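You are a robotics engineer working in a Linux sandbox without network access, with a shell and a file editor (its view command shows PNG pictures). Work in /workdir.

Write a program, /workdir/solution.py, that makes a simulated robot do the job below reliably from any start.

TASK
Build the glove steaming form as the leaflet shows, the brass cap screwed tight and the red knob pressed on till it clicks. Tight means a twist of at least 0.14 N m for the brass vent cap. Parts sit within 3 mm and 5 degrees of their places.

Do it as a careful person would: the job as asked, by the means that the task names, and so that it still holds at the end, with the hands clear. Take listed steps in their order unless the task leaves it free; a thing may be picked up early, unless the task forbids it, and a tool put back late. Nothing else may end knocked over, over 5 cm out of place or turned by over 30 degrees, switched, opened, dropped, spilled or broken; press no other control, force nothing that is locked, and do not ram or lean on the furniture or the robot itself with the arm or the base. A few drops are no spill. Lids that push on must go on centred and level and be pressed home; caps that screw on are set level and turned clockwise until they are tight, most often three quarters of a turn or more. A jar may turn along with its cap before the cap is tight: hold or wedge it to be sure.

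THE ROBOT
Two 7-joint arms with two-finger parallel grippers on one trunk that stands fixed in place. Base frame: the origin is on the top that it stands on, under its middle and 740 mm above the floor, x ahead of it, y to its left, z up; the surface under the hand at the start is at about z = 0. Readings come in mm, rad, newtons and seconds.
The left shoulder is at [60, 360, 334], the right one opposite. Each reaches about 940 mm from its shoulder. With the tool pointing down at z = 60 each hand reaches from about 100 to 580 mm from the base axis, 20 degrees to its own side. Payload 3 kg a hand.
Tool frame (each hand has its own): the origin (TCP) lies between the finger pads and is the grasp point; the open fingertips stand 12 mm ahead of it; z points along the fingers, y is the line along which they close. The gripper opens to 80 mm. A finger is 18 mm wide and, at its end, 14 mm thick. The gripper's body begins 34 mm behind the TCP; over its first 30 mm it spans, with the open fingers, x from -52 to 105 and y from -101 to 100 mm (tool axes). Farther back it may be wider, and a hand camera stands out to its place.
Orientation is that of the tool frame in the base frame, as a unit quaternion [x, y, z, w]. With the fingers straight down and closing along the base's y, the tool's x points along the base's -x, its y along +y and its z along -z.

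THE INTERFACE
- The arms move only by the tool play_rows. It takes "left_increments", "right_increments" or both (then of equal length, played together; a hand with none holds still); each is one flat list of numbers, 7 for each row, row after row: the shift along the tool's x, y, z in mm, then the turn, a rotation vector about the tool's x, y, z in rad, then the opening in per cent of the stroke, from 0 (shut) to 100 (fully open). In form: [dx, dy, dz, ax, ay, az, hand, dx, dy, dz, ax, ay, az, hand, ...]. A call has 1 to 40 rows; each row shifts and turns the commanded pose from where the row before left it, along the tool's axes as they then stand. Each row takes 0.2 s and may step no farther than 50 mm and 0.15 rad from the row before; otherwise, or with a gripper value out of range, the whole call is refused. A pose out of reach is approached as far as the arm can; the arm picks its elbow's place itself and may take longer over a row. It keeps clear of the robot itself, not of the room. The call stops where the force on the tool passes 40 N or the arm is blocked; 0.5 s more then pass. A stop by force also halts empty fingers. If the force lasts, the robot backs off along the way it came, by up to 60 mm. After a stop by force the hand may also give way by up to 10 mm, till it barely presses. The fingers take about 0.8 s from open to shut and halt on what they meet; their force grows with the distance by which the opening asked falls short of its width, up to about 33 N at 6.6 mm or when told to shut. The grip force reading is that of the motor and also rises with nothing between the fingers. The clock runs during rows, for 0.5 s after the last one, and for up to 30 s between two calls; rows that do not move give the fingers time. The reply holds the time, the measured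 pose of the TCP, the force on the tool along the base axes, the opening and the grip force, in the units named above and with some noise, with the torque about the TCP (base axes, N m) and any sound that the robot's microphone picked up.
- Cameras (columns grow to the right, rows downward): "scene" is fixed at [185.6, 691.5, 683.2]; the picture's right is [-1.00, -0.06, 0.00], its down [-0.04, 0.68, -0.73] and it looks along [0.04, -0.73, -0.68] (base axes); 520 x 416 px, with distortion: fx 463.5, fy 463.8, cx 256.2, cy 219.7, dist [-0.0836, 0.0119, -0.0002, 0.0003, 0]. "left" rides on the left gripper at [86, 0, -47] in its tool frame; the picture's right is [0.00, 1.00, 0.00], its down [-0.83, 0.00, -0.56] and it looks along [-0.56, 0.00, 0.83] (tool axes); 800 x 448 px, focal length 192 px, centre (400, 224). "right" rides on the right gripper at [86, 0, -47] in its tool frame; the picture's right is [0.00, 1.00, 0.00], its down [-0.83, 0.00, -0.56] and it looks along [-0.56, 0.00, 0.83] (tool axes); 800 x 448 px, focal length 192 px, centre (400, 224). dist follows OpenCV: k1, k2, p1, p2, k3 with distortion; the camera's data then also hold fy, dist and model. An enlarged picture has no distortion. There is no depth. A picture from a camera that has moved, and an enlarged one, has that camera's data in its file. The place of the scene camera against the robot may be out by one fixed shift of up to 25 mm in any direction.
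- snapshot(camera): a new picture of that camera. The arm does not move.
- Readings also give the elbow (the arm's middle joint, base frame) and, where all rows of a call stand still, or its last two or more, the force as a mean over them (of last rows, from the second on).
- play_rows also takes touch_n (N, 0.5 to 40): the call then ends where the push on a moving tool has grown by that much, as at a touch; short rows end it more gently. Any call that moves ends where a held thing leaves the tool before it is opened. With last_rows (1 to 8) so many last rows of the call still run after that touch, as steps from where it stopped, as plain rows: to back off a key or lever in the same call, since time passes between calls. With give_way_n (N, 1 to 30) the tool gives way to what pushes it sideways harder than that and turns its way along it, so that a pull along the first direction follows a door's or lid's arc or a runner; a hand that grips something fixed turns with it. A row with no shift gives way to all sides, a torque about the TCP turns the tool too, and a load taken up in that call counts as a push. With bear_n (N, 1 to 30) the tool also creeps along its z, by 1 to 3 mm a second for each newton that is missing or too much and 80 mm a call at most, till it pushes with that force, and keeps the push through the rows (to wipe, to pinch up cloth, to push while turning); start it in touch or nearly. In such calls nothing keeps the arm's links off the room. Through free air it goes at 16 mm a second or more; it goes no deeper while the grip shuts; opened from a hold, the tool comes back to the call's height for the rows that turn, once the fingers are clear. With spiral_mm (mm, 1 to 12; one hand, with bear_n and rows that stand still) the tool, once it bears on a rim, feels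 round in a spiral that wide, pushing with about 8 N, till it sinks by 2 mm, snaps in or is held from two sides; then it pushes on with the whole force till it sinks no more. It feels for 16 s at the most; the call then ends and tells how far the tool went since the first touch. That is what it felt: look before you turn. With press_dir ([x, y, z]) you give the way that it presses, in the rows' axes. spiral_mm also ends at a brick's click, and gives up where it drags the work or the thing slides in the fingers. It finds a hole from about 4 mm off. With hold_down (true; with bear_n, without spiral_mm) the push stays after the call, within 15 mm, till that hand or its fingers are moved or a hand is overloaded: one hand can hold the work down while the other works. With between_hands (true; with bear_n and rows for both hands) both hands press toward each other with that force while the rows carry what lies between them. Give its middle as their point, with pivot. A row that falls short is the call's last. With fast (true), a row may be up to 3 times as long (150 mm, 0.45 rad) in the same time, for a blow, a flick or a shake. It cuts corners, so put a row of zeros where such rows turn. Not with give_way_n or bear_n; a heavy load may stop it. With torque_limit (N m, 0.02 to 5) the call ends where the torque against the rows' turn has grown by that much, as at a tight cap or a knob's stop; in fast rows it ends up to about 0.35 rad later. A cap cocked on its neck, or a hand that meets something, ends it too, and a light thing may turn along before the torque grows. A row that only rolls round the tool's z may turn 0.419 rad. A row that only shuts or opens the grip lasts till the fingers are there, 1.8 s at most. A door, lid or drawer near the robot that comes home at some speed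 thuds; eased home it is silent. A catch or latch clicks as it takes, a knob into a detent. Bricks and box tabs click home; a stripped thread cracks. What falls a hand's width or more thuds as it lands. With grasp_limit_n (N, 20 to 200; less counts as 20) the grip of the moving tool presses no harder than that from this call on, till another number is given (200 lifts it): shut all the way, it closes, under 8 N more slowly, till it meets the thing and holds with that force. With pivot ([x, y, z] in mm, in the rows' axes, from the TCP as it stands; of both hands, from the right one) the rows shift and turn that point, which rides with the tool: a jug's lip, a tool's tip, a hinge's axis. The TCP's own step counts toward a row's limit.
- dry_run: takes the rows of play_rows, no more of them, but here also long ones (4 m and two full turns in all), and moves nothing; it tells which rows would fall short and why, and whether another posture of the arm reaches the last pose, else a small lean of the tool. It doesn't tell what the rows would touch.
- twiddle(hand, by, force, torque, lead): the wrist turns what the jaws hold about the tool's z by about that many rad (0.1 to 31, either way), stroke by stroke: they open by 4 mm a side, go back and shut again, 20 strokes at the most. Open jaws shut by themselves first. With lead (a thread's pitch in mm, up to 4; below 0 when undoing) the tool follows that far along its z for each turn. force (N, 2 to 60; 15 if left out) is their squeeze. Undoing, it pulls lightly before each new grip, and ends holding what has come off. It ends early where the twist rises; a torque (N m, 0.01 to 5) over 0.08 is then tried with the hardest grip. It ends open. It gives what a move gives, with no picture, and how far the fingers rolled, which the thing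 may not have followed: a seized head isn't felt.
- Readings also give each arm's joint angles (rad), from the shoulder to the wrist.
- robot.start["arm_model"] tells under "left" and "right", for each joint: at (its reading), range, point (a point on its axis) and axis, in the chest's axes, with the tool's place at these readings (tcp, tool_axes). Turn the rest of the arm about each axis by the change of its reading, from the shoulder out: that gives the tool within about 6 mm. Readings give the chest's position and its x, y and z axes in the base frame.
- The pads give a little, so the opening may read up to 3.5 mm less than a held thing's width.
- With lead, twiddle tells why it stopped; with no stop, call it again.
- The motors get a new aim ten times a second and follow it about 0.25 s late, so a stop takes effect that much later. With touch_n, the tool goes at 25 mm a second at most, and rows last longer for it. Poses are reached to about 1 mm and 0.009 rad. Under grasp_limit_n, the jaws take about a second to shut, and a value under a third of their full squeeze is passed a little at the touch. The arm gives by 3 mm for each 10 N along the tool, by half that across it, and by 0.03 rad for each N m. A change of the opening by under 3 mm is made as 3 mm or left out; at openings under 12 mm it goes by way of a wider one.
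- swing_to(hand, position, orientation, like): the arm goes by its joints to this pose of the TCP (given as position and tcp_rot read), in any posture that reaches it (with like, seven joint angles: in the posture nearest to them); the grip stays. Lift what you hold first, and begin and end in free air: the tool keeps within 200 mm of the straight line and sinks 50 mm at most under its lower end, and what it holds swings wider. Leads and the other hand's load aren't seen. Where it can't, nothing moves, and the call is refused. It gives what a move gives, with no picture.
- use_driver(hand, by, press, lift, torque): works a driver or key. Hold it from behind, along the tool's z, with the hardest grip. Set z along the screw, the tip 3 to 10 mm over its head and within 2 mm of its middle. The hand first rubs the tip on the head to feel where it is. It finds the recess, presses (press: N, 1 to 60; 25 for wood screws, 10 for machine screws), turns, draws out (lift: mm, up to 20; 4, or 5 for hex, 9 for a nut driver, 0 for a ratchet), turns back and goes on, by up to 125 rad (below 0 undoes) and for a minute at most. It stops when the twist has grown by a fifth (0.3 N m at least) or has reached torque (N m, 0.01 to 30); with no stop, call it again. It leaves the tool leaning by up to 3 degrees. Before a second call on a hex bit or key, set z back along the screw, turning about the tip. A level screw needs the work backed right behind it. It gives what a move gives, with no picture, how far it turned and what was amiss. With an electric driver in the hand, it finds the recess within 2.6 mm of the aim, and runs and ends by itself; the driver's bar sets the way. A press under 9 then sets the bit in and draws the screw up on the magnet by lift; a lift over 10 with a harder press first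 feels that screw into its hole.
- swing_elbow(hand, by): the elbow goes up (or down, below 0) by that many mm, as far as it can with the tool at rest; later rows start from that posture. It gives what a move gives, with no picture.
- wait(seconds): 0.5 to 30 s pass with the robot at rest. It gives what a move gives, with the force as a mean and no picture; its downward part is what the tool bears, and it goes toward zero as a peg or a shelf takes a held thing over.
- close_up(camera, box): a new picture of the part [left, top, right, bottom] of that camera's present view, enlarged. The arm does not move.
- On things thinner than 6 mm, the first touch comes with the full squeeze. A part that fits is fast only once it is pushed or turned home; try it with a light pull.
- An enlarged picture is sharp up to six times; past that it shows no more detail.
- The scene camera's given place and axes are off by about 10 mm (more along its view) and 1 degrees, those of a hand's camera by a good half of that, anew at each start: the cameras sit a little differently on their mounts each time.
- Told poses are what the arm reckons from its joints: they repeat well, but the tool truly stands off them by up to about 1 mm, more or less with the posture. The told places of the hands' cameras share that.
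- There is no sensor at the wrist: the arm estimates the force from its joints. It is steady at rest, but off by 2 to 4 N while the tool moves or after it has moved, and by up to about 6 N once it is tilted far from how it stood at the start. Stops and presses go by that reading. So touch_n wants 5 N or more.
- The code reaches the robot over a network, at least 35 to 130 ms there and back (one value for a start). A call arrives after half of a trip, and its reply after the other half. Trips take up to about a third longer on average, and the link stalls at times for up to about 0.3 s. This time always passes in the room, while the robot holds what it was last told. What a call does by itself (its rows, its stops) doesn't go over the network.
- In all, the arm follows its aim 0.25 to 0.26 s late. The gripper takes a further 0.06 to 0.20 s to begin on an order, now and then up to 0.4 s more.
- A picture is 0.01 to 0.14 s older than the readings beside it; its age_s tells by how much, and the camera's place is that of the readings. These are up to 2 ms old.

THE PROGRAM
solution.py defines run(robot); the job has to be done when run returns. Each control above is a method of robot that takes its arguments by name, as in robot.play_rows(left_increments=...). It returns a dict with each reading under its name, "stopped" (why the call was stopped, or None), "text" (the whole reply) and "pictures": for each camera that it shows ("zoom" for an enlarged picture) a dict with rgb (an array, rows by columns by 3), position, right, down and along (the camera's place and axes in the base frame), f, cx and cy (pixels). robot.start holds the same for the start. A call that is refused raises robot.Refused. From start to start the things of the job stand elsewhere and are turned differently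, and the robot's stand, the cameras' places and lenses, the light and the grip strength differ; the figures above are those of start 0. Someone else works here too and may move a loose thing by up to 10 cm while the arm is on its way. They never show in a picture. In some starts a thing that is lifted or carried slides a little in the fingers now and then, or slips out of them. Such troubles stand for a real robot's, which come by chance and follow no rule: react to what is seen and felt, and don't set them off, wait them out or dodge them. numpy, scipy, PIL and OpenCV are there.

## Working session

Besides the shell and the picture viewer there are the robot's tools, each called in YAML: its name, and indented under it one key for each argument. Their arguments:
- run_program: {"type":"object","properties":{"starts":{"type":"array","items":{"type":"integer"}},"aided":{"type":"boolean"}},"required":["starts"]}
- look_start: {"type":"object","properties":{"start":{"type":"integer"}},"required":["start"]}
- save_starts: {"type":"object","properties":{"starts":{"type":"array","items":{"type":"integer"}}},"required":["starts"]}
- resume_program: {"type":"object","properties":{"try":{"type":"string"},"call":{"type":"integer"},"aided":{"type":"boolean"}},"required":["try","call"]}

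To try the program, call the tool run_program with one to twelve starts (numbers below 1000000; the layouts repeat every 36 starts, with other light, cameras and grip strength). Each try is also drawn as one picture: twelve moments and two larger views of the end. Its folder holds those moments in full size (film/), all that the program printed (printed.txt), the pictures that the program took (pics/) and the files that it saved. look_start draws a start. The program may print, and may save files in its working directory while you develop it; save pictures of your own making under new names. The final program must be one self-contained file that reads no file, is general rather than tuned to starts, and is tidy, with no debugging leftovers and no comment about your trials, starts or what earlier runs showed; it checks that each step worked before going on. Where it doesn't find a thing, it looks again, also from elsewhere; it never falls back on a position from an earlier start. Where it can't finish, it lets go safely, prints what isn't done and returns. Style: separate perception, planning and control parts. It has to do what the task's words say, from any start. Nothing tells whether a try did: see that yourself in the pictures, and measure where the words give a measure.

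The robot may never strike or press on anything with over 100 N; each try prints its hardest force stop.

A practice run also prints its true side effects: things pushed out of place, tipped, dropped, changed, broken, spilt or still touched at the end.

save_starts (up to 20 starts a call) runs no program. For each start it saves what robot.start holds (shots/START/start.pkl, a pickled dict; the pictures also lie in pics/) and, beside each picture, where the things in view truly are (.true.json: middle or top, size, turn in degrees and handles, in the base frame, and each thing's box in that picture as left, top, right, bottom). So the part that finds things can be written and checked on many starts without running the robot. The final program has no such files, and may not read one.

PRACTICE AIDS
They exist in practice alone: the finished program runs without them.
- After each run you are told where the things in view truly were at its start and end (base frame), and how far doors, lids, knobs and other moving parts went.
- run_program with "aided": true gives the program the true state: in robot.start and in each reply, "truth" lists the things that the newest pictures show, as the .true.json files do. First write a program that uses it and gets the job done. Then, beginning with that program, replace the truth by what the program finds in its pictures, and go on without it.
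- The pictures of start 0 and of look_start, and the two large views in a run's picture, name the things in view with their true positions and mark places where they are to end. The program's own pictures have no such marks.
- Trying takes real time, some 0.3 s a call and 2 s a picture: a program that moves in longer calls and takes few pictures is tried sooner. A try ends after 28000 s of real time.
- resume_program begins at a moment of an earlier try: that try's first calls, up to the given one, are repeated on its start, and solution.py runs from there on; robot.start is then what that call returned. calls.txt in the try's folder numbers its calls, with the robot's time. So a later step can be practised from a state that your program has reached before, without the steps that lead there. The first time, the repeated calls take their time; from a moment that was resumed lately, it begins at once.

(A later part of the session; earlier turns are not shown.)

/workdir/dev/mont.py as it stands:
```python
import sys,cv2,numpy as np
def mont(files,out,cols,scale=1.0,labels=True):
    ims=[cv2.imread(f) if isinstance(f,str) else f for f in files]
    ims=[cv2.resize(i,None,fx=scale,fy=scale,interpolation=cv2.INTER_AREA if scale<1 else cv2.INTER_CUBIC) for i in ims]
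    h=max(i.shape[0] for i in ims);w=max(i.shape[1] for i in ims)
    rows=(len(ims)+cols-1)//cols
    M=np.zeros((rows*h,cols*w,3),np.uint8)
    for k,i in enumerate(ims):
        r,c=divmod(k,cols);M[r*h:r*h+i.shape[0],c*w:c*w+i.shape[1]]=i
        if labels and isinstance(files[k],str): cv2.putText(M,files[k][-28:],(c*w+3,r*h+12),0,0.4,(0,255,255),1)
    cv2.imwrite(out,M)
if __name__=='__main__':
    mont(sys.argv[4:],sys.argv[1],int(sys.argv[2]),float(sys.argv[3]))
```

```bash
cd /workdir; cat > dev/lay.py <<'E'
import json,pickle,cv2,numpy as np,sys
sys.path.insert(0,'dev')
from mont import mont
def things(s):
    T={}
    for c in ['scene','left','right']:
        for t in json.load(open(f'shots/{s}/pics/000_{c}.true.json'))['things']:
            T[(t['name'],tuple(t['centre']))]=t
    return list(T.values())
if __name__=='__main__':
  ims=[]
  for s in range(40):
    im=np.full((300,480,3),255,np.uint8)
    def P(x,y): return (int(240-y*0.32),int(270-x*0.32))
    for y in (360,-360): cv2.circle(im,P(60,y),int(90*.32),(128,128,128),1)
    cv2.circle(im,P(0,0),4,(0,0,0),1)
    col={'glove form base':(255,0,0),'cuff block':(0,128,0),'palm plate':(128,0,128),'valve knob':(0,0,255),'brass vent cap':(0,180,220),'thick thumb':(128,128,0),'short finger':(0,0,0)}
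    for t in things(s):
        a=np.radians(t['yaw']);w,h=t['size'][:2]
        if t['tilt']: w=t['size'][2]
        R=np.array([[np.cos(a),-np.sin(a)],[np.sin(a),np.cos(a)]])
        pts=[P(*(R@np.array(q)*1+t['centre'][:2])) for q in [(w/2,h/2),(w/2,-h/2),(-w/2,-h/2),(-w/2,h/2)]]
        cv2.polylines(im,[np.array(pts)],True,col.get(t['name'],(150,150,150)),1)
        if t['name']=='glove form base': cv2.line(im,P(*t['centre'][:2]),P(*(R@[0,60]+t['centre'][:2])),(255,0,0))
    d=pickle.load(open(f'shots/{s}/start.pkl','rb'))
    for h in('left','right'): cv2.drawMarker(im,P(*d[h+'_position'][:2]),(0,0,255),0,8)
    cv2.putText(im,str(s),(3,14),0,0.5,(0,0,0));cv2.rectangle(im,(0,0),(479,299),(0,0,0))
    ims.append(im)
  mont(ims[:20],'dev/l1.png',4);mont(ims[20:],'dev/l2.png',4)
E
python3 dev/lay.py
python3 - <<'E'
import sys;sys.path.insert(0,'dev')
from lay import *
import collections
D=collections.defaultdict(list)
for s in range(40):
    for t in things(s): D[t['name']].append(t['centre']+t['size']+[t['tilt']])
for k,v in D.items():
    v=np.array(v);print(k,len(v),v.min(0),v.max(0))
for s in range(40):
    d=pickle.load(open(f'shots/{s}/start.pkl','rb'))
    print(s,d['left_position'],d['left_tcp_rot'],d['right_position'],d['right_tcp_rot'],[(k,p['f'],p['rgb'].shape[:2],p['cx'],p['cy'],'dist' in p) for k,p in d['pictures'].items() if k!='scene'], d['arm_model']['left']['point'][0])
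E
```

```text
glove form base 40 [ 127. -181.   49.  190.  150.   97.    0.] [417. 303.  49. 190. 150.  97.   0.]
cuff block 40 [  53. -164.   23.   68.   38.   45.    0.] [420. 379.  23.  68.  38.  45.   0.]
palm plate 40 [ 109. -105.   41.  107.   24.   82.    0.] [442. 377.  41. 107.  24.  82.   0.]
medium finger 79 [ 211. -566.   46.   17.   17.   80.    0.] [441. -89.  46.  17.  17.  80.   0.]
long finger 39 [ 247. -386.   53.   17.   17.   94.    0.] [442.  -1.  53.  17.  17.  94.   0.]
short finger 38 [  78. -615.   31.   17.   17.   63.    0.] [535. 162.  31.  17.  17.  63.   0.]
thick thumb 40 [  58. -451.   11.   22.   22.   70.   90.] [528.   6.  11.  22.  22.  70.  90.]
valve knob 39 [  81. -620.    9.   32.   32.   18.    0.] [480. 178.   9.  32.  32.  18.   0.]
brass vent cap 37 [  77. -443.    8.   28.   28.   16.    0.] [502. 142.   8.  28.  28.  16.   0.]
banded glove pair 156 [ 527. -685.   10.   90.  205.   20.    0.] [ 591. -229.   30.   90.  205.   20.    0.]
leaflet 40 [444.  -2. 133. 420. 193. 265.   0.] [606. 441. 133. 420. 193. 265.   0.]
finger rack 37 [ 229. -476.   11.  230.   50.   22.    0.] [441. -89.  11. 230.  50.  22.   0.]
0 [613.8, -101.0, 270.5] [0.0, 1.0, 0.0, 0.0] [476.5, -508.8, 346.1] [0.0, 1.0, 0.0, 0.0] [('right', 192.2, (448, 800), 400.0, 224.0, False), ('left', 192.2, (448, 800), 400.0, 224.0, False)] [60.0, 360.0, 0.0]
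1 [568.4, 358.0, 268.5] [0.0, 1.0, 0.0, 0.0] [695.0, -360.4, 268.9] [0.001, 1.0, 0.0, 0.001] [('right', 192.2, (448, 800), 400.0, 224.0, False), ('left', 192.2, (448, 800), 400.0, 224.0, False)] [60.0, 360.0, 0.0]
2 [516.7, 215.1, 273.1] [0.0, 1.0, 0.0, 0.0] [493.1, -236.9, 338.3] [0.0, 1.0, 0.0, 0.0] [('right', 192.2, (448, 800), 400.0, 224.0, False), ('left', 192.2, (448, 800), 400.0, 224.0, False)] [60.0, 360.0, 0.0]
3 [532.5, 244.9, 293.4] [0.0, 1.0, 0.0, 0.0] [581.6, -172.0, 272.5] [0.0, 1.0, 0.0, -0.001] [('right', 192.2, (448, 800), 400.0, 224.0, False), ('left', 192.2, (448, 800), 400.0, 224.0, False)] [60.0, 360.0, 0.0]
4 [533.4, 407.7, 298.6] [0.001, 1.0, 0.0, 0.0] [573.6, -94.1, 320.4] [0.0, 1.0, 0.0, 0.0] [('right', 192.2, (448, 800), 400.0, 224.0, False), ('left', 192.2, (448, 800), 400.0, 224.0, False)] [60.0, 360.0, 0.0]
5 [509.8, 243.0, 270.7] [0.0, 1.0, 0.0, 0.0] [618.0, -255.0, 349.5] [0.0, 1.0, 0.0, 0.0] [('right', 192.2, (448, 800), 400.0, 224.0, False), ('left', 192.2, (448, 800), 400.0, 224.0, False)] [60.0, 360.0, 0.0]
6 [571.2, 89.0, 349.3] [-0.001, 1.0, 0.0, 0.0] [499.0, -449.5, 245.8] [0.0, 1.0, 0.0, 0.0] [('right', 192.2, (448, 800), 400.0, 224.0, False), ('left', 192.2, (448, 800), 400.0, 224.0, False)] [60.0, 360.0, 0.0]
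7 [531.9, 279.6, 339.2] [0.0, 1.0, 0.0, 0.0] [548.0, -114.3, 280.3] [0.0, 1.0, 0.0, 0.0] [('right', 192.2, (448, 800), 400.0, 224.0, False), ('left', 192.2, (448, 800), 400.0, 224.0, False)] [60.0, 360.0, 0.0]
8 [556.2, 67.6, 262.1] [-0.001, 1.0, 0.0, 0.0] [453.4, -240.9, 320.1] [0.0, 1.0, 0.0, 0.0] [('right', 192.2, (448, 800), 400.0, 224.0, False), ('left', 192.2, (448, 800), 400.0, 224.0, False)] [60.0, 360.0, 0.0]
9 [602.2, -11.6, 251.6] [-0.001, 1.0, 0.0, 0.0] [349.8, -519.5, 322.0] [0.002, 1.0, 0.001, -0.003] [('right', 192.2, (448, 800), 400.0, 224.0, False), ('left', 192.2, (448, 800), 400.0, 224.0, False)] [60.0, 360.0, 0.0]
10 [555.9, 69.9, 348.9] [-0.001, 1.0, 0.0, 0.0] [517.2, -342.3, 305.3] [0.0, 1.0, 0.0, 0.001] [('right', 192.2, (448, 800), 400.0, 224.0, False), ('left', 192.2, (448, 800), 400.0, 224.0, False)] [60.0, 360.0, 0.0]
11 [557.2, 56.5, 347.5] [0.0, 1.0, 0.0, 0.0] [527.3, -415.9, 248.7] [0.001, 1.0, 0.001, 0.0] [('right', 192.2, (448, 800), 400.0, 224.0, False), ('left', 192.2, (448, 800), 400.0, 224.0, False)] [60.0, 360.0, 0.0]
12 [553.4, 175.6, 281.6] [0.0, 1.0, 0.0, 0.002] [601.4, -268.7, 297.5] [0.0, 1.0, 0.0, 0.0] [('right', 192.2, (448, 800), 400.0, 224.0, False), ('left', 192.2, (448, 800), 400.0, 224.0, False)] [60.0, 360.0, 0.0]
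13 [548.8, 96.6, 290.9] [0.0, 1.0, 0.0, 0.0] [570.8, -349.3, 298.5] [0.0, 1.0, 0.0, 0.0] [('right', 192.2, (448, 800), 400.0, 224.0, False), ('left', 192.2, (448, 800), 400.0, 224.0, False)] [60.0, 360.0, 0.0]
14 [558.3, 43.0, 324.3] [-0.001, 1.0, 0.0, 0.0] [504.6, -429.7, 295.2] [0.0, 1.0, 0.0, 0.0] [('right', 192.2, (448, 800), 400.0, 224.0, False), ('left', 192.2, (448, 800), 400.0, 224.0, False)] [60.0, 360.0, 0.0]
15 [579.7, -49.8, 245.8] [0.0, 1.0, 0.0, 0.0] [192.9, -758.5, 281.0] [-0.001, 1.0, 0.0, 0.0] [('right', 192.2, (448, 800), 400.0, 224.0, False), ('left', 192.2, (448, 800), 400.0, 224.0, False)] [60.0, 360.0, 0.0]
16 [590.1, 85.6, 330.2] [-0.001, 1.0, -0.001, 0.0] [445.3, -454.1, 347.2] [-0.001, 1.0, -0.001, 0.0] [('right', 192.2, (448, 800), 400.0, 224.0, False), ('left', 192.2, (448, 800), 400.0, 224.0, False)] [60.0, 360.0, 0.0]
17 [527.7, 7.4, 321.4] [-0.002, 1.0, 0.0, 0.0] [513.1, -412.0, 299.1] [-0.001, 1.0, 0.0, 0.0] [('right', 192.2, (448, 800), 400.0, 224.0, False), ('left', 192.2, (448, 800), 400.0, 224.0, False)] [60.0, 360.0, 0.0]
18 [551.8, 94.3, 263.2] [0.0, 1.0, 0.0, 0.0] [581.6, -367.1, 347.8] [-0.001, 1.0, 0.0, -0.001] [('right', 192.2, (448, 800), 400.0, 224.0, False), ('left', 192.2, (448, 800), 400.0, 224.0, False)] [60.0, 360.0, 0.0]
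19 [562.6, 253.8, 285.8] [-0.001, 1.0, -0.001, 0.001] [556.8, -160.2, 290.4] [-0.001, 1.0, 0.0, 0.0] [('right', 192.2, (448, 800), 400.0, 224.0, False), ('left', 192.2, (448, 800), 400.0, 224.0, False)] [60.0, 360.0, 0.0]
20 [619.2, 236.0, 267.0] [0.0, 1.0, 0.001, 0.0] [489.4, -214.6, 274.2] [0.0, 1.0, 0.0, 0.0] [('right', 192.2, (448, 800), 400.0, 224.0, False), ('left', 192.2, (448, 800), 400.0, 224.0, False)] [60.0, 360.0, 0.0]
21 [493.1, 267.1, 316.4] [0.0, 1.0, 0.0, 0.001] [693.9, -359.5, 240.2] [-0.001, 1.0, 0.0, -0.001] [('right', 192.2, (448, 800), 400.0, 224.0, False), ('left', 192.2, (448, 800), 400.0, 224.0, False)] [60.0, 360.0, 0.0]
22 [483.1, 296.4, 280.5] [0.0, 1.0, 0.0, 0.0] [528.7, -115.2, 309.5] [0.0, 1.0, 0.0, 0.0] [('right', 192.2, (448, 800), 400.0, 224.0, False), ('left', 192.2, (448, 800), 400.0, 224.0, False)] [60.0, 360.0, 0.0]
23 [569.4, 53.0, 313.5] [0.0, 1.0, 0.0, 0.0] [483.2, -319.6, 335.7] [-0.001, 1.0, 0.0, 0.001] [('right', 192.2, (448, 800), 400.0, 224.0, False), ('left', 192.2, (448, 800), 400.0, 224.0, False)] [60.0, 360.0, 0.0]
24 [552.3, 118.6, 264.0] [0.0, 1.0, 0.0, -0.001] [592.7, -360.8, 314.6] [-0.001, 1.0, 0.0, -0.001] [('right', 192.2, (448, 800), 400.0, 224.0, False), ('left', 192.2, (448, 800), 400.0, 224.0, False)] [60.0, 360.0, 0.0]
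25 [544.4, 393.7, 257.5] [0.0, 1.0, 0.0, 0.0] [546.8, -122.9, 286.2] [0.0, 1.0, 0.0, 0.0] [('right', 192.2, (448, 800), 400.0, 224.0, False), ('left', 192.2, (448, 800), 400.0, 224.0, False)] [60.0, 360.0, 0.0]
26 [472.2, 225.2, 306.1] [-0.001, 1.0, -0.001, 0.001] [543.6, -221.2, 354.6] [0.0, 1.0, 0.0, 0.0] [('right', 192.2, (448, 800), 400.0, 224.0, False), ('left', 192.2, (448, 800), 400.0, 224.0, False)] [60.0, 360.0, 0.0]
27 [582.2, 259.0, 328.8] [0.0, 1.0, 0.0, -0.001] [535.6, -191.0, 328.9] [0.0, 1.0, 0.0, 0.0] [('right', 192.2, (448, 800), 400.0, 224.0, False), ('left', 192.2, (448, 800), 400.0, 224.0, False)] [60.0, 360.0, 0.0]
28 [572.1, -14.1, 282.4] [-0.001, 1.0, 0.0, 0.0] [423.5, -529.5, 355.0] [-0.001, 1.0, -0.001, 0.0] [('right', 192.2, (448, 800), 400.0, 224.0, False), ('left', 192.2, (448, 800), 400.0, 224.0, False)] [60.0, 360.0, 0.0]
29 [484.1, -34.5, 260.4] [-0.001, 1.0, 0.0, 0.0] [419.3, -390.8, 296.8] [0.0, 1.0, 0.0, 0.0] [('right', 192.2, (448, 800), 400.0, 224.0, False), ('left', 192.2, (448, 800), 400.0, 224.0, False)] [60.0, 360.0, 0.0]
30 [614.3, 44.4, 289.6] [0.0, 1.0, 0.0, 0.0] [484.8, -352.4, 296.9] [0.0, 1.0, 0.0, 0.001] [('right', 192.2, (448, 800), 400.0, 224.0, False), ('left', 192.2, (448, 800), 400.0, 224.0, False)] [60.0, 360.0, 0.0]
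31 [558.1, 122.5, 246.5] [0.0, 1.0, 0.0, 0.0] [522.7, -308.7, 293.0] [0.0, 1.0, 0.0, 0.0] [('right', 192.2, (448, 800), 400.0, 224.0, False), ('left', 192.2, (448, 800), 400.0, 224.0, False)] [60.0, 360.0, 0.0]
32 [598.6, 232.6, 261.9] [0.0, 1.0, 0.0, 0.0] [516.3, -128.0, 328.1] [0.0, 1.0, 0.0, 0.0] [('right', 192.2, (448, 800), 400.0, 224.0, False), ('left', 192.2, (448, 800), 400.0, 224.0, False)] [60.0, 360.0, 0.0]
33 [518.9, 419.4, 349.9] [0.0, 1.0, 0.0, 0.0] [537.2, -59.5, 324.6] [-0.001, 1.0, -0.001, 0.0] [('right', 192.2, (448, 800), 400.0, 224.0, False), ('left', 192.2, (448, 800), 400.0, 224.0, False)] [60.0, 360.0, 0.0]
34 [491.9, 162.9, 347.7] [0.002, 1.0, 0.001, 0.0] [563.3, -320.9, 278.9] [-0.003, 1.0, -0.001, 0.001] [('right', 192.2, (448, 800), 400.0, 224.0, False), ('left', 192.2, (448, 800), 400.0, 224.0, False)] [60.0, 360.0, 0.0]
35 [578.9, 282.0, 319.7] [-0.001, 1.0, 0.0, 0.0] [538.2, -154.7, 268.8] [0.0, 1.0, 0.0, 0.001] [('right', 192.2, (448, 800), 400.0, 224.0, False), ('left', 192.2, (448, 800), 400.0, 224.0, False)] [60.0, 360.0, 0.0]
36 [557.0, -55.4, 312.5] [0.0, 1.0, -0.001, 0.0] [375.1, -468.7, 250.4] [-0.001, 1.0, 0.0, 0.001] [('right', 192.2, (448, 800), 400.0, 224.0, False), ('left', 192.2, (448, 800), 400.0, 224.0, False)] [60.0, 360.0, 0.0]
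37 [476.5, 392.2, 305.3] [0.001, 1.0, 0.0, 0.0] [694.7, -360.1, 241.2] [0.0, 1.0, -0.001, 0.0] [('right', 192.2, (448, 800), 400.0, 224.0, False), ('left', 192.2, (448, 800), 400.0, 224.0, False)] [60.0, 360.0, 0.0]
38 [480.2, 183.4, 354.7] [-0.001, 1.0, 0.0, 0.0] [553.5, -272.2, 314.3] [0.0, 1.0, 0.0, 0.0] [('right', 192.2, (448, 800), 400.0, 224.0, False), ('left', 192.2, (448, 800), 400.0, 224.0, False)] [60.0, 360.0, 0.0]
39 [539.5, 216.2, 349.6] [0.0, 1.0, 0.0, 0.0] [630.1, -288.0, 275.9] [-0.001, 1.0, 0.0, 0.0] [('right', 192.2, (448, 800), 400.0, 224.0, False), ('left', 192.2, (448, 800), 400.0, 224.0, False)] [60.0, 360.0, 0.0]
```

View /workdir/dev/l1.png

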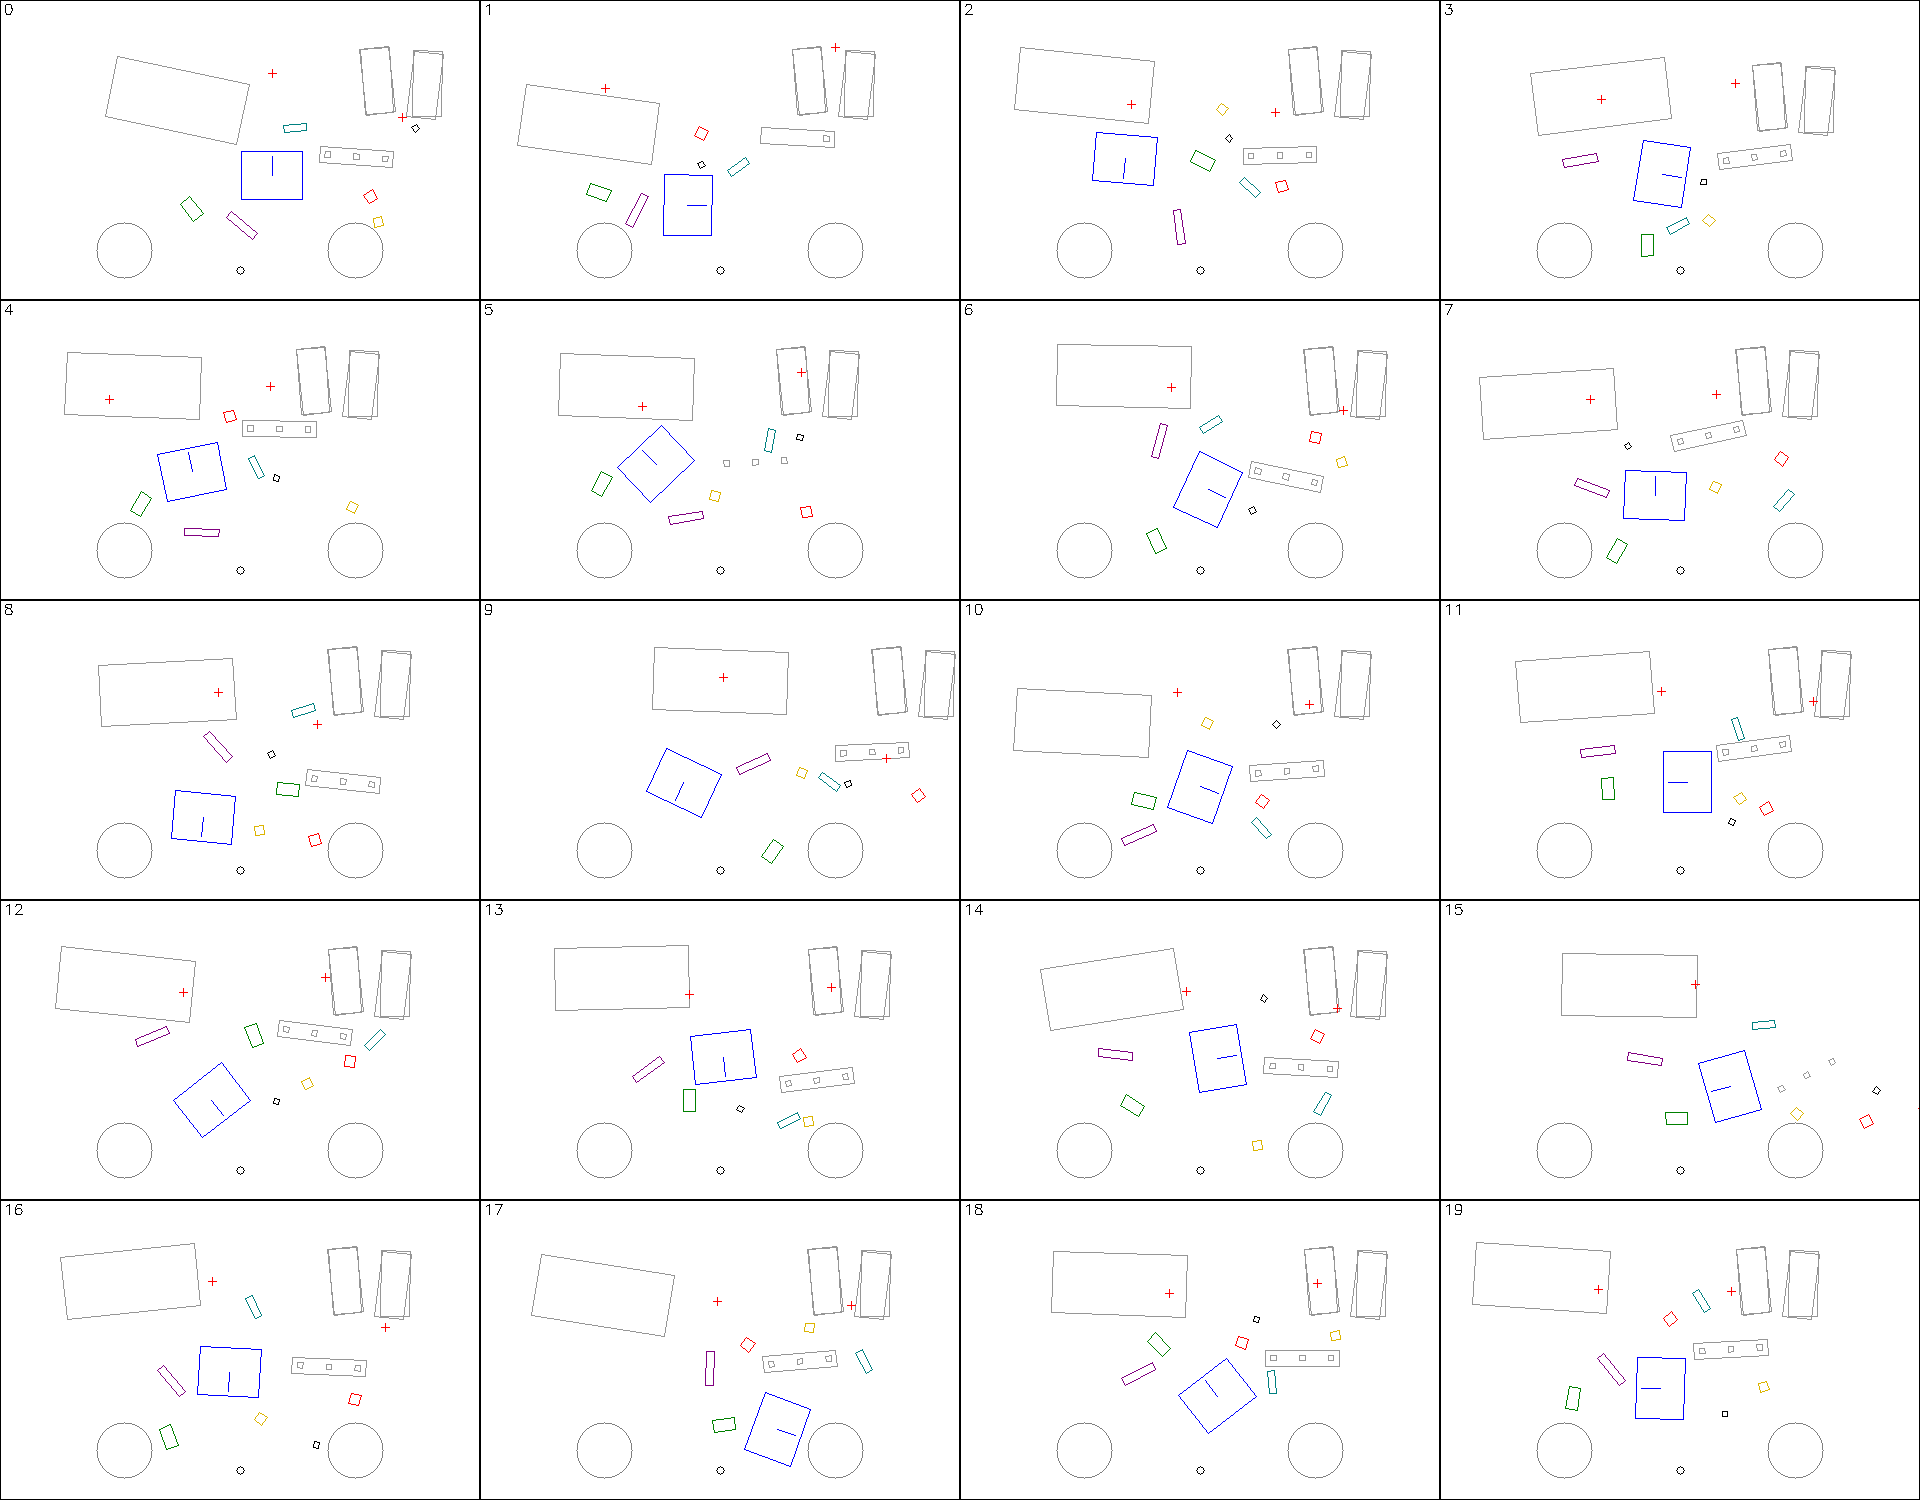

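View /workdir/dev/l2.png

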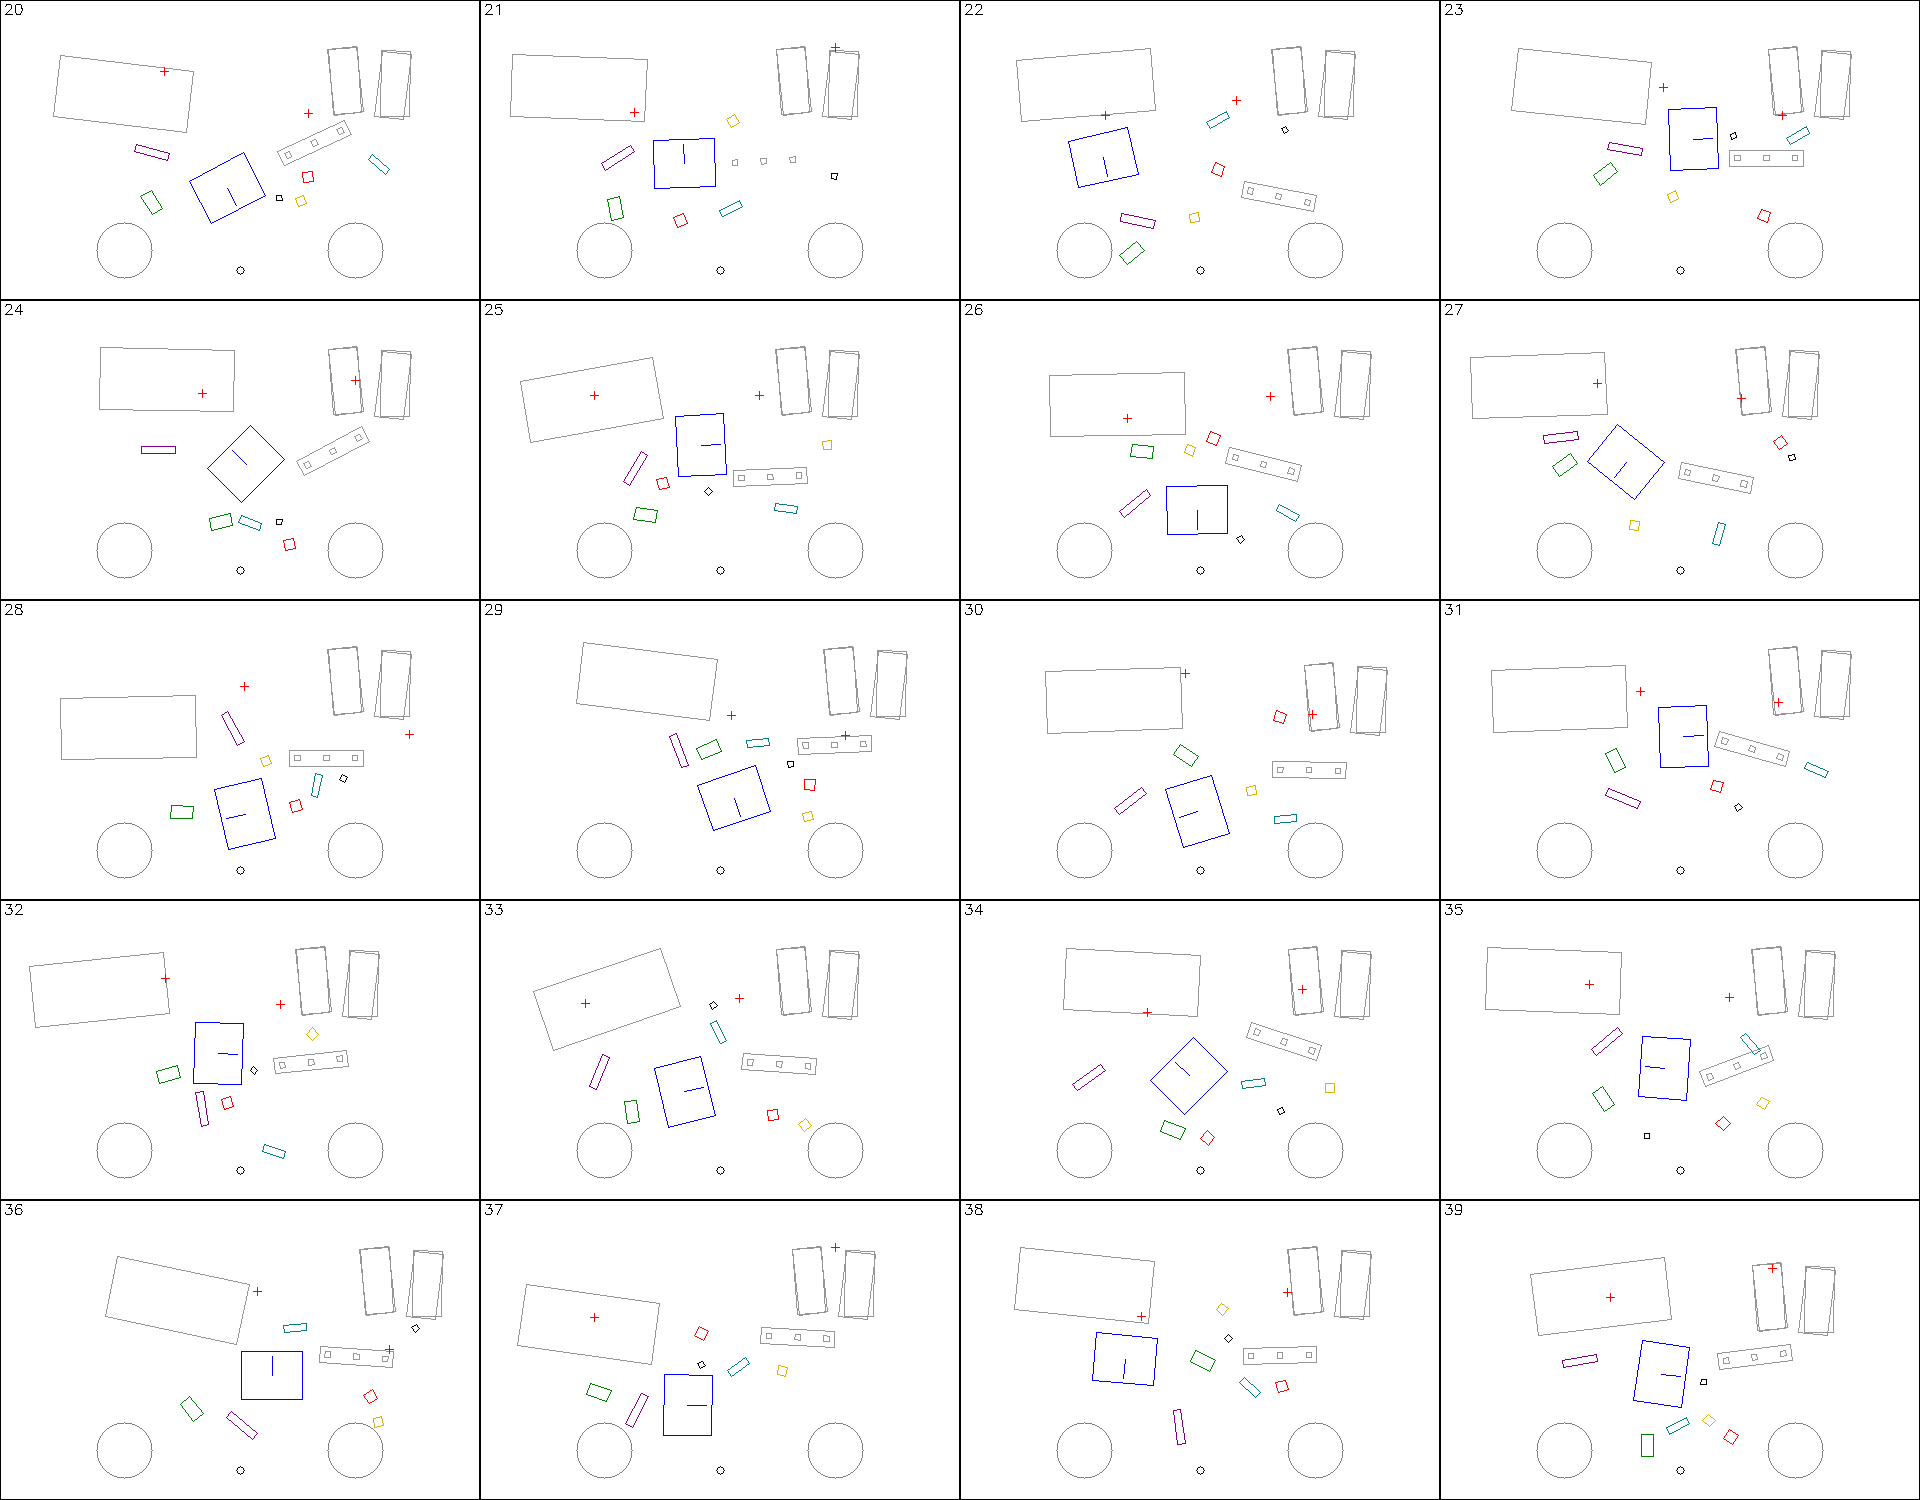

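```bash
cd /workdir; cat > dev/lib.py <<'E'
import numpy as np, pickle, time
from scipy.spatial.transform import Rotation as Rot
def Rz(a): return Rot.from_rotvec([0,0,a]).as_matrix()
DOWN=np.diag([-1.,1,-1])
def down(yaw_deg): return Rz(np.radians(yaw_deg))@DOWN
class Arm:
    def __init__(s,robot,h):
        s.r=robot;s.h=h;s.upd(robot.start);s.open=robot.start[h+'_grip_width']/0.8
    def upd(s,o):
        s.o=o
        if s.h+'_position' in o:
            s.p=np.array(o[s.h+'_position']);s.R=Rot.from_quat(o[s.h+'_tcp_rot']).as_matrix();s.q=np.array(o[s.h+'_joint angles'])
        return o
    def rows(s,p,R=None,step=40,rs=0.13,op=None):
        R=s.R if R is None else R
        p=np.array(p,float);rv=Rot.from_matrix(s.R.T@R).as_rotvec()
        n=max(1,int(np.ceil(max(np.linalg.norm(p-s.p)/step,np.linalg.norm(rv)/rs))))
        if op is not None: s.open=op
        out=[];Rc=s.R
        for i in range(n):
            out+=list(Rc.T@((p-s.p)/n))+list(rv/n)+[s.open];Rc=Rc@Rot.from_rotvec(rv/n).as_matrix()
        return [float(x) for x in out]
    def go(s,p,R=None,step=40,rs=0.13,op=None,**k):
        rows=s.rows(p,R,step,rs,op)
        for i in range(0,len(rows),280):
            o=s.upd(s.r.play_rows(**{s.h+'_increments':rows[i:i+280]},**k))
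            if o['stopped']: print('STOP',o['stopped']);break
        return o
    def grip(s,op,n=1,**k):
        s.open=op
        return s.upd(s.r.play_rows(**{s.h+'_increments':[0,0,0,0,0,0,op]*n},**k))
    def swing(s,p,R,**k):
        return s.upd(s.r.swing_to(hand=s.h,position=[float(x) for x in p],orientation=[float(x) for x in Rot.from_matrix(R).as_quat()],**k))
E
cat > solution.py <<'E'
import sys,os,time
sys.path.insert(0,'/workdir/dev')
from lib import *
def run(robot):
    print(os.getcwd(), [m for m in dir(robot) if not m.startswith('_')])
    print(robot.start.get('truth'))
    L=Arm(robot,'left');Rr=Arm(robot,'right')
    L.go(L.p+[0,0,80])
    o=L.go([250,330,350],down(0))
    print(o['text'],o['pictures'].keys())
    o=L.go([280,330,200],down(0))
    t=time.time()
    o=robot.snapshot(camera='left');print(o['text'],time.time()-t,o.keys())
    for b in ([200,100,600,324],[200,0,600,224],[300,100,500,212]):
        t=time.time()
        o=robot.close_up(camera='left',box=b);print(o['text'],time.time()-t,{k:(v if k!='rgb' else v.shape) for k,v in o['pictures']['zoom'].items()})
E
```

```text
(no output)
```

run_program:
  starts: [2]
  aided: true

```text
start 2: the program ran to its end; ended at 5 s after 7 calls; force stops 0; side effects: none; picture: runs/003_start2/film.png
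truly, at the start (base frame, mm): glove form base middle [347.0, 234.0, 49.0], turned 85.0 degrees; cuff block middle [341.0, -9.0, 23.0], turned -116.0 degrees; palm plate middle [135.0, 65.0, 41.0], turned 7.0 degrees; medium finger middle [360.0, -340.0, 46.0], turned -89.0 degrees; long finger middle [356.0, -160.0, 53.0], turned -89.0 degrees; medium finger middle [358.0, -250.0, 46.0], turned -89.0 degrees; short finger middle [411.0, -91.0, 31.0], turned 45.0 degrees; thick thumb middle [258.0, -157.0, 11.0], turned 45.0 degrees; valve knob middle [262.0, -256.0, 9.0], turned 103.0 degrees; brass vent cap middle [502.0, -70.0, 8.0], turned 139.0 degrees; leaflet middle [576.0, 361.0, 133.0], turned -96.0 degrees; banded glove pair middle [590.0, -329.0, 30.0], turned -86.0 degrees; finger rack middle [358.0, -250.0, 11.0], turned -89.0 degrees; banded glove pair middle [591.0, -331.0, 10.0], turned -84.0 degrees; banded glove pair middle [582.0, -486.0, 30.0], turned -91.0 degrees; banded glove pair middle [577.0, -479.0, 10.0], turned -97.0 degrees
truly, at the end (base frame, mm): glove form base middle [347.0, 234.0, 49.0], turned 85.0 degrees; cuff block middle [341.0, -9.0, 23.0], turned -116.0 degrees; palm plate middle [135.0, 65.0, 41.0], turned 7.0 degrees; medium finger middle [360.0, -340.0, 46.0], turned -89.0 degrees; long finger middle [356.0, -160.0, 53.0], turned -89.0 degrees; medium finger middle [358.0, -250.0, 46.0], turned -89.0 degrees; short finger middle [411.0, -91.0, 31.0], turned 45.0 degrees; thick thumb middle [258.0, -157.0, 11.0], turned 45.0 degrees; valve knob middle [262.0, -256.0, 9.0], turned 103.0 degrees; brass vent cap middle [502.0, -70.0, 8.0], turned 139.0 degrees; banded glove pair middle [590.0, -329.0, 30.0], turned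 -86.0 degrees; finger rack middle [358.0, -250.0, 11.0], turned -89.0 degrees; banded glove pair middle [591.0, -331.0, 10.0], turned -84.0 degrees; leaflet middle [576.0, 361.0, 133.0], turned -96.0 degrees; banded glove pair middle [582.0, -486.0, 30.0], turned -91.0 degrees; banded glove pair middle [577.0, -479.0, 10.0], turned -97.0 degrees
r', 'centre': [590.0, -329.0, 30.0], 'size': [90.0, 205.0, 20.0], 'yaw': -86.0, 'tilt': 0, 'foot_top_z': [20.0, 40.0]}, {'name': 'finger rack', 'centre': [358.0, -250.0, 11.0], 'size': [230.0, 50.0, 22.0], 'yaw': -89.0, 'tilt': 0, 'foot_top_z': [0.0, 22.0]}, {'name': 'banded glove pair', 'centre': [591.0, -331.0, 10.0], 'size': [90.0, 205.0, 20.0], 'yaw': -84.0, 'tilt': 0, 'foot_top_z': [0.0, 20.0]}, {'name': 'banded glove pair', 'centre': [582.0, -486.0, 30.0], 'size': [90.0, 205.0, 20.0], 'yaw': -91.0, 'tilt': 0, 'foot_top_z': [20.0, 40.0]}, {'name': 'banded glove pair', 'centre': [577.0, -479.0, 10.0], 'size': [90.0, 205.0, 20.0], 'yaw': -97.0, 'tilt': 0, 'foot_top_z': [0.0, 20.0]}]
time: 3.3
left_position: [250.1, 330.7, 349.0]
left_tcp_rot: [0.0, 1.0, -0.001, 0.001]
left_force: [0.0, -1.2, -1.9]
left_torque: [0.06, 0.02, -0.04]
left_grip_width: 79.9
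left_grip_force: 0.1
left_joint angles: [0.173, -1.311, -0.016, 2.937, -0.014, 1.511, 0.169]
left_elbow: [-219.9, 409.9, 494.9]
right_position: [493.0, -236.8, 338.2]
right_tcp_rot: [0.0, 1.0, 0.0, 0.0]
right_force: [-0.7, -0.1, -0.2]
right_torque: [0.02, -0.09, 0.0]
right_grip_width: 79.9
right_grip_force: 0.0
right_joint angles: [0.124, -0.298, 0.143, 2.375, 0.049, 1.063, 0.237]
right_elbow: [43.9, -350.1, 659.9]
left joints allow a turn about the tool's z of: [4.712, -2.618]
chest position: [-0.2, 0.1, 334.2]
chest axes: [[1.0, 0.0001, 0.0], [-0.0001, 1.0, 0.0], [0.0, 0.0, 1.0]] dict_keys([])
taken 0.640589714050293 dict_keys(['stopped', 'text', 'taken', 'truth', 'pictures'])
2.00 times; it has an f, cx and cy of its own 0.5576739311218262 {'position': array([179.3, 330.8, 322.9]), 'right': array([9.e-04, 1.e+00, 5.e-04]), 'down': array([ 0.8259, -0.001 ,  0.5638]), 'along': array([ 0.5638, -0.    , -0.8259]), 'f': 384.4, 'cx': 400.0, 'cy': 248.0, 'age_s': 0.049, 'rgb': (448, 800, 3)}
2.00 times; it has an f, cx and cy of its own 0.5875747203826904 {'position': array([179.2, 330.8, 322.9]), 'right': array([9.e-04, 1.e+00, 5.e-04]), 'down': array([ 0.8259, -0.001 ,  0.5638]), 'along': array([ 0.5638, -0.    , -0.8259]), 'f': 384.4, 'cx': 400.0, 'cy': 448.0, 'age_s': 0.032, 'rgb': (448, 800, 3)}
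4.00 times; it has an f, cx and cy of its own 0.5041782855987549 {'position': array([179.2, 330.8, 322.9]), 'right': array([9.e-04, 1.e+00, 6.e-04]), 'down': array([ 0.8259, -0.0011,  0.5638]), 'along': array([ 0.5638, -0.    , -0.8259]), 'f': 768.8, 'cx': 400.0, 'cy': 496.0, 'age_s': 0.035, 'rgb': (448, 800, 3)}
```

```bash
cd /workdir; ls -R runs/003_start2 | head -40; head -c 1500 runs/003_start2/printed.txt; cat runs/003_start2/calls.txt
```

```text
runs/003_start2:
calls.txt
film
film.png
pics
printed.txt
solution.py

runs/003_start2/film:
00_0s.png
01_0s.png
02_0s.png
03_5s.png
04_5s.png
05_5s.png
06_5s.png
07_5s.png
08_5s.png
09_5s.png
10_5s.png
11_5s.png

runs/003_start2/pics:
000_left.json
000_left.png
000_right.json
000_right.png
000_scene.json
000_scene.png
004_left.json
004_left.png
005_zoom.json
005_zoom.png
007_zoom.json
007_zoom.png
008_zoom.json
008_zoom.png
/workdir/runs/003_start2 ['Refused', 'start']
[{'name': 'glove form base', 'centre': [347.0, 234.0, 49.0], 'size': [190.0, 150.0, 97.0], 'yaw': 85.0, 'tilt': 0, 'foot_top_z': [0.0, 97.0]}, {'name': 'cuff block', 'centre': [341.0, -9.0, 23.0], 'size': [68.0, 38.0, 45.0], 'yaw': -116.0, 'tilt': 0, 'foot_top_z': [0.0, 45.0]}, {'name': 'palm plate', 'centre': [135.0, 65.0, 41.0], 'size': [107.0, 24.0, 82.0], 'yaw': 7.0, 'tilt': 0, 'foot_top_z': [0.0, 82.0]}, {'name': 'medium finger', 'centre': [360.0, -340.0, 46.0], 'size': [17.0, 17.0, 80.0], 'yaw': -89.0, 'tilt': 0, 'foot_top_z': [6.0, 86.0]}, {'name': 'long finger', 'centre': [356.0, -160.0, 53.0], 'size': [17.0, 17.0, 94.0], 'yaw': -89.0, 'tilt': 0, 'foot_top_z': [6.0, 100.0]}, {'name': 'medium finger', 'centre': [358.0, -250.0, 46.0], 'size': [17.0, 17.0, 80.0], 'yaw': -89.0, 'tilt': 0, 'foot_top_z': [6.0, 86.0]}, {'name': 'short finger', 'centre':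 [411.0, -91.0, 31.0], 'size': [17.0, 17.0, 63.0], 'yaw': 45.0, 'tilt': 0, 'foot_top_z': [0.0, 63.0]}, {'name': 'thick thumb', 'centre': [258.0, -157.0, 11.0], 'size': [22.0, 22.0, 70.0], 'yaw': 45.0, 'tilt': 90, 'foot_top_z': [0.0, 22.0]}, {'name': 'valve knob', 'centre': [262.0, -256.0, 9.0], 'size': [32.0, 32.0, 18.0], 'yaw': 103.0, 'tilt': 0, 'foot_top_z': [0.0, 18.0]}, {'name': 'brass vent cap', 'centre': [502.0, -70.0, 8.0], 'size': [28.0, 28.0, 16.0], 'yaw': 139.0, 'tilt': 0, 'foot_top_z': [0.0, 16.0]}, {'name': 'leaflet', 'centre': [576.0, 361.0, 133.0], 'size': [420.0, 1931 1.0 s play_rows
2 3.3 s play_rows
3 4.9 s play_rows
4 5.0 s snapshot
5 5.0 s close_up
6 5.1 s close_up
7 5.2 s close_up
```

View /workdir/runs/003_start2/film.png

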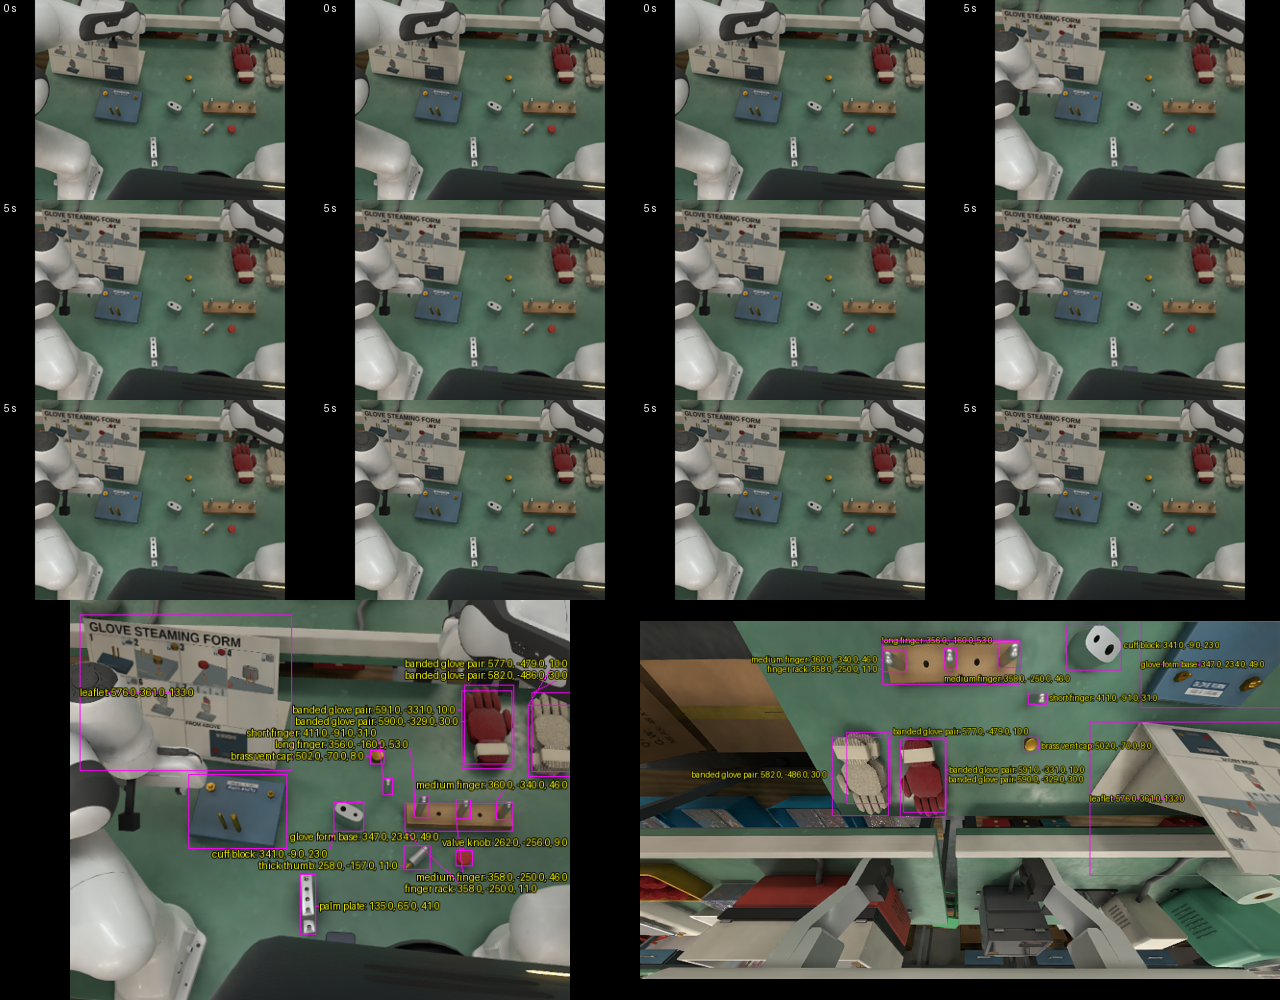

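```bash
cd /workdir; python3 dev/mont.py dev/m.png 2 1 runs/003_start2/pics/00[4578]*.png
```

```text
(no output)
```

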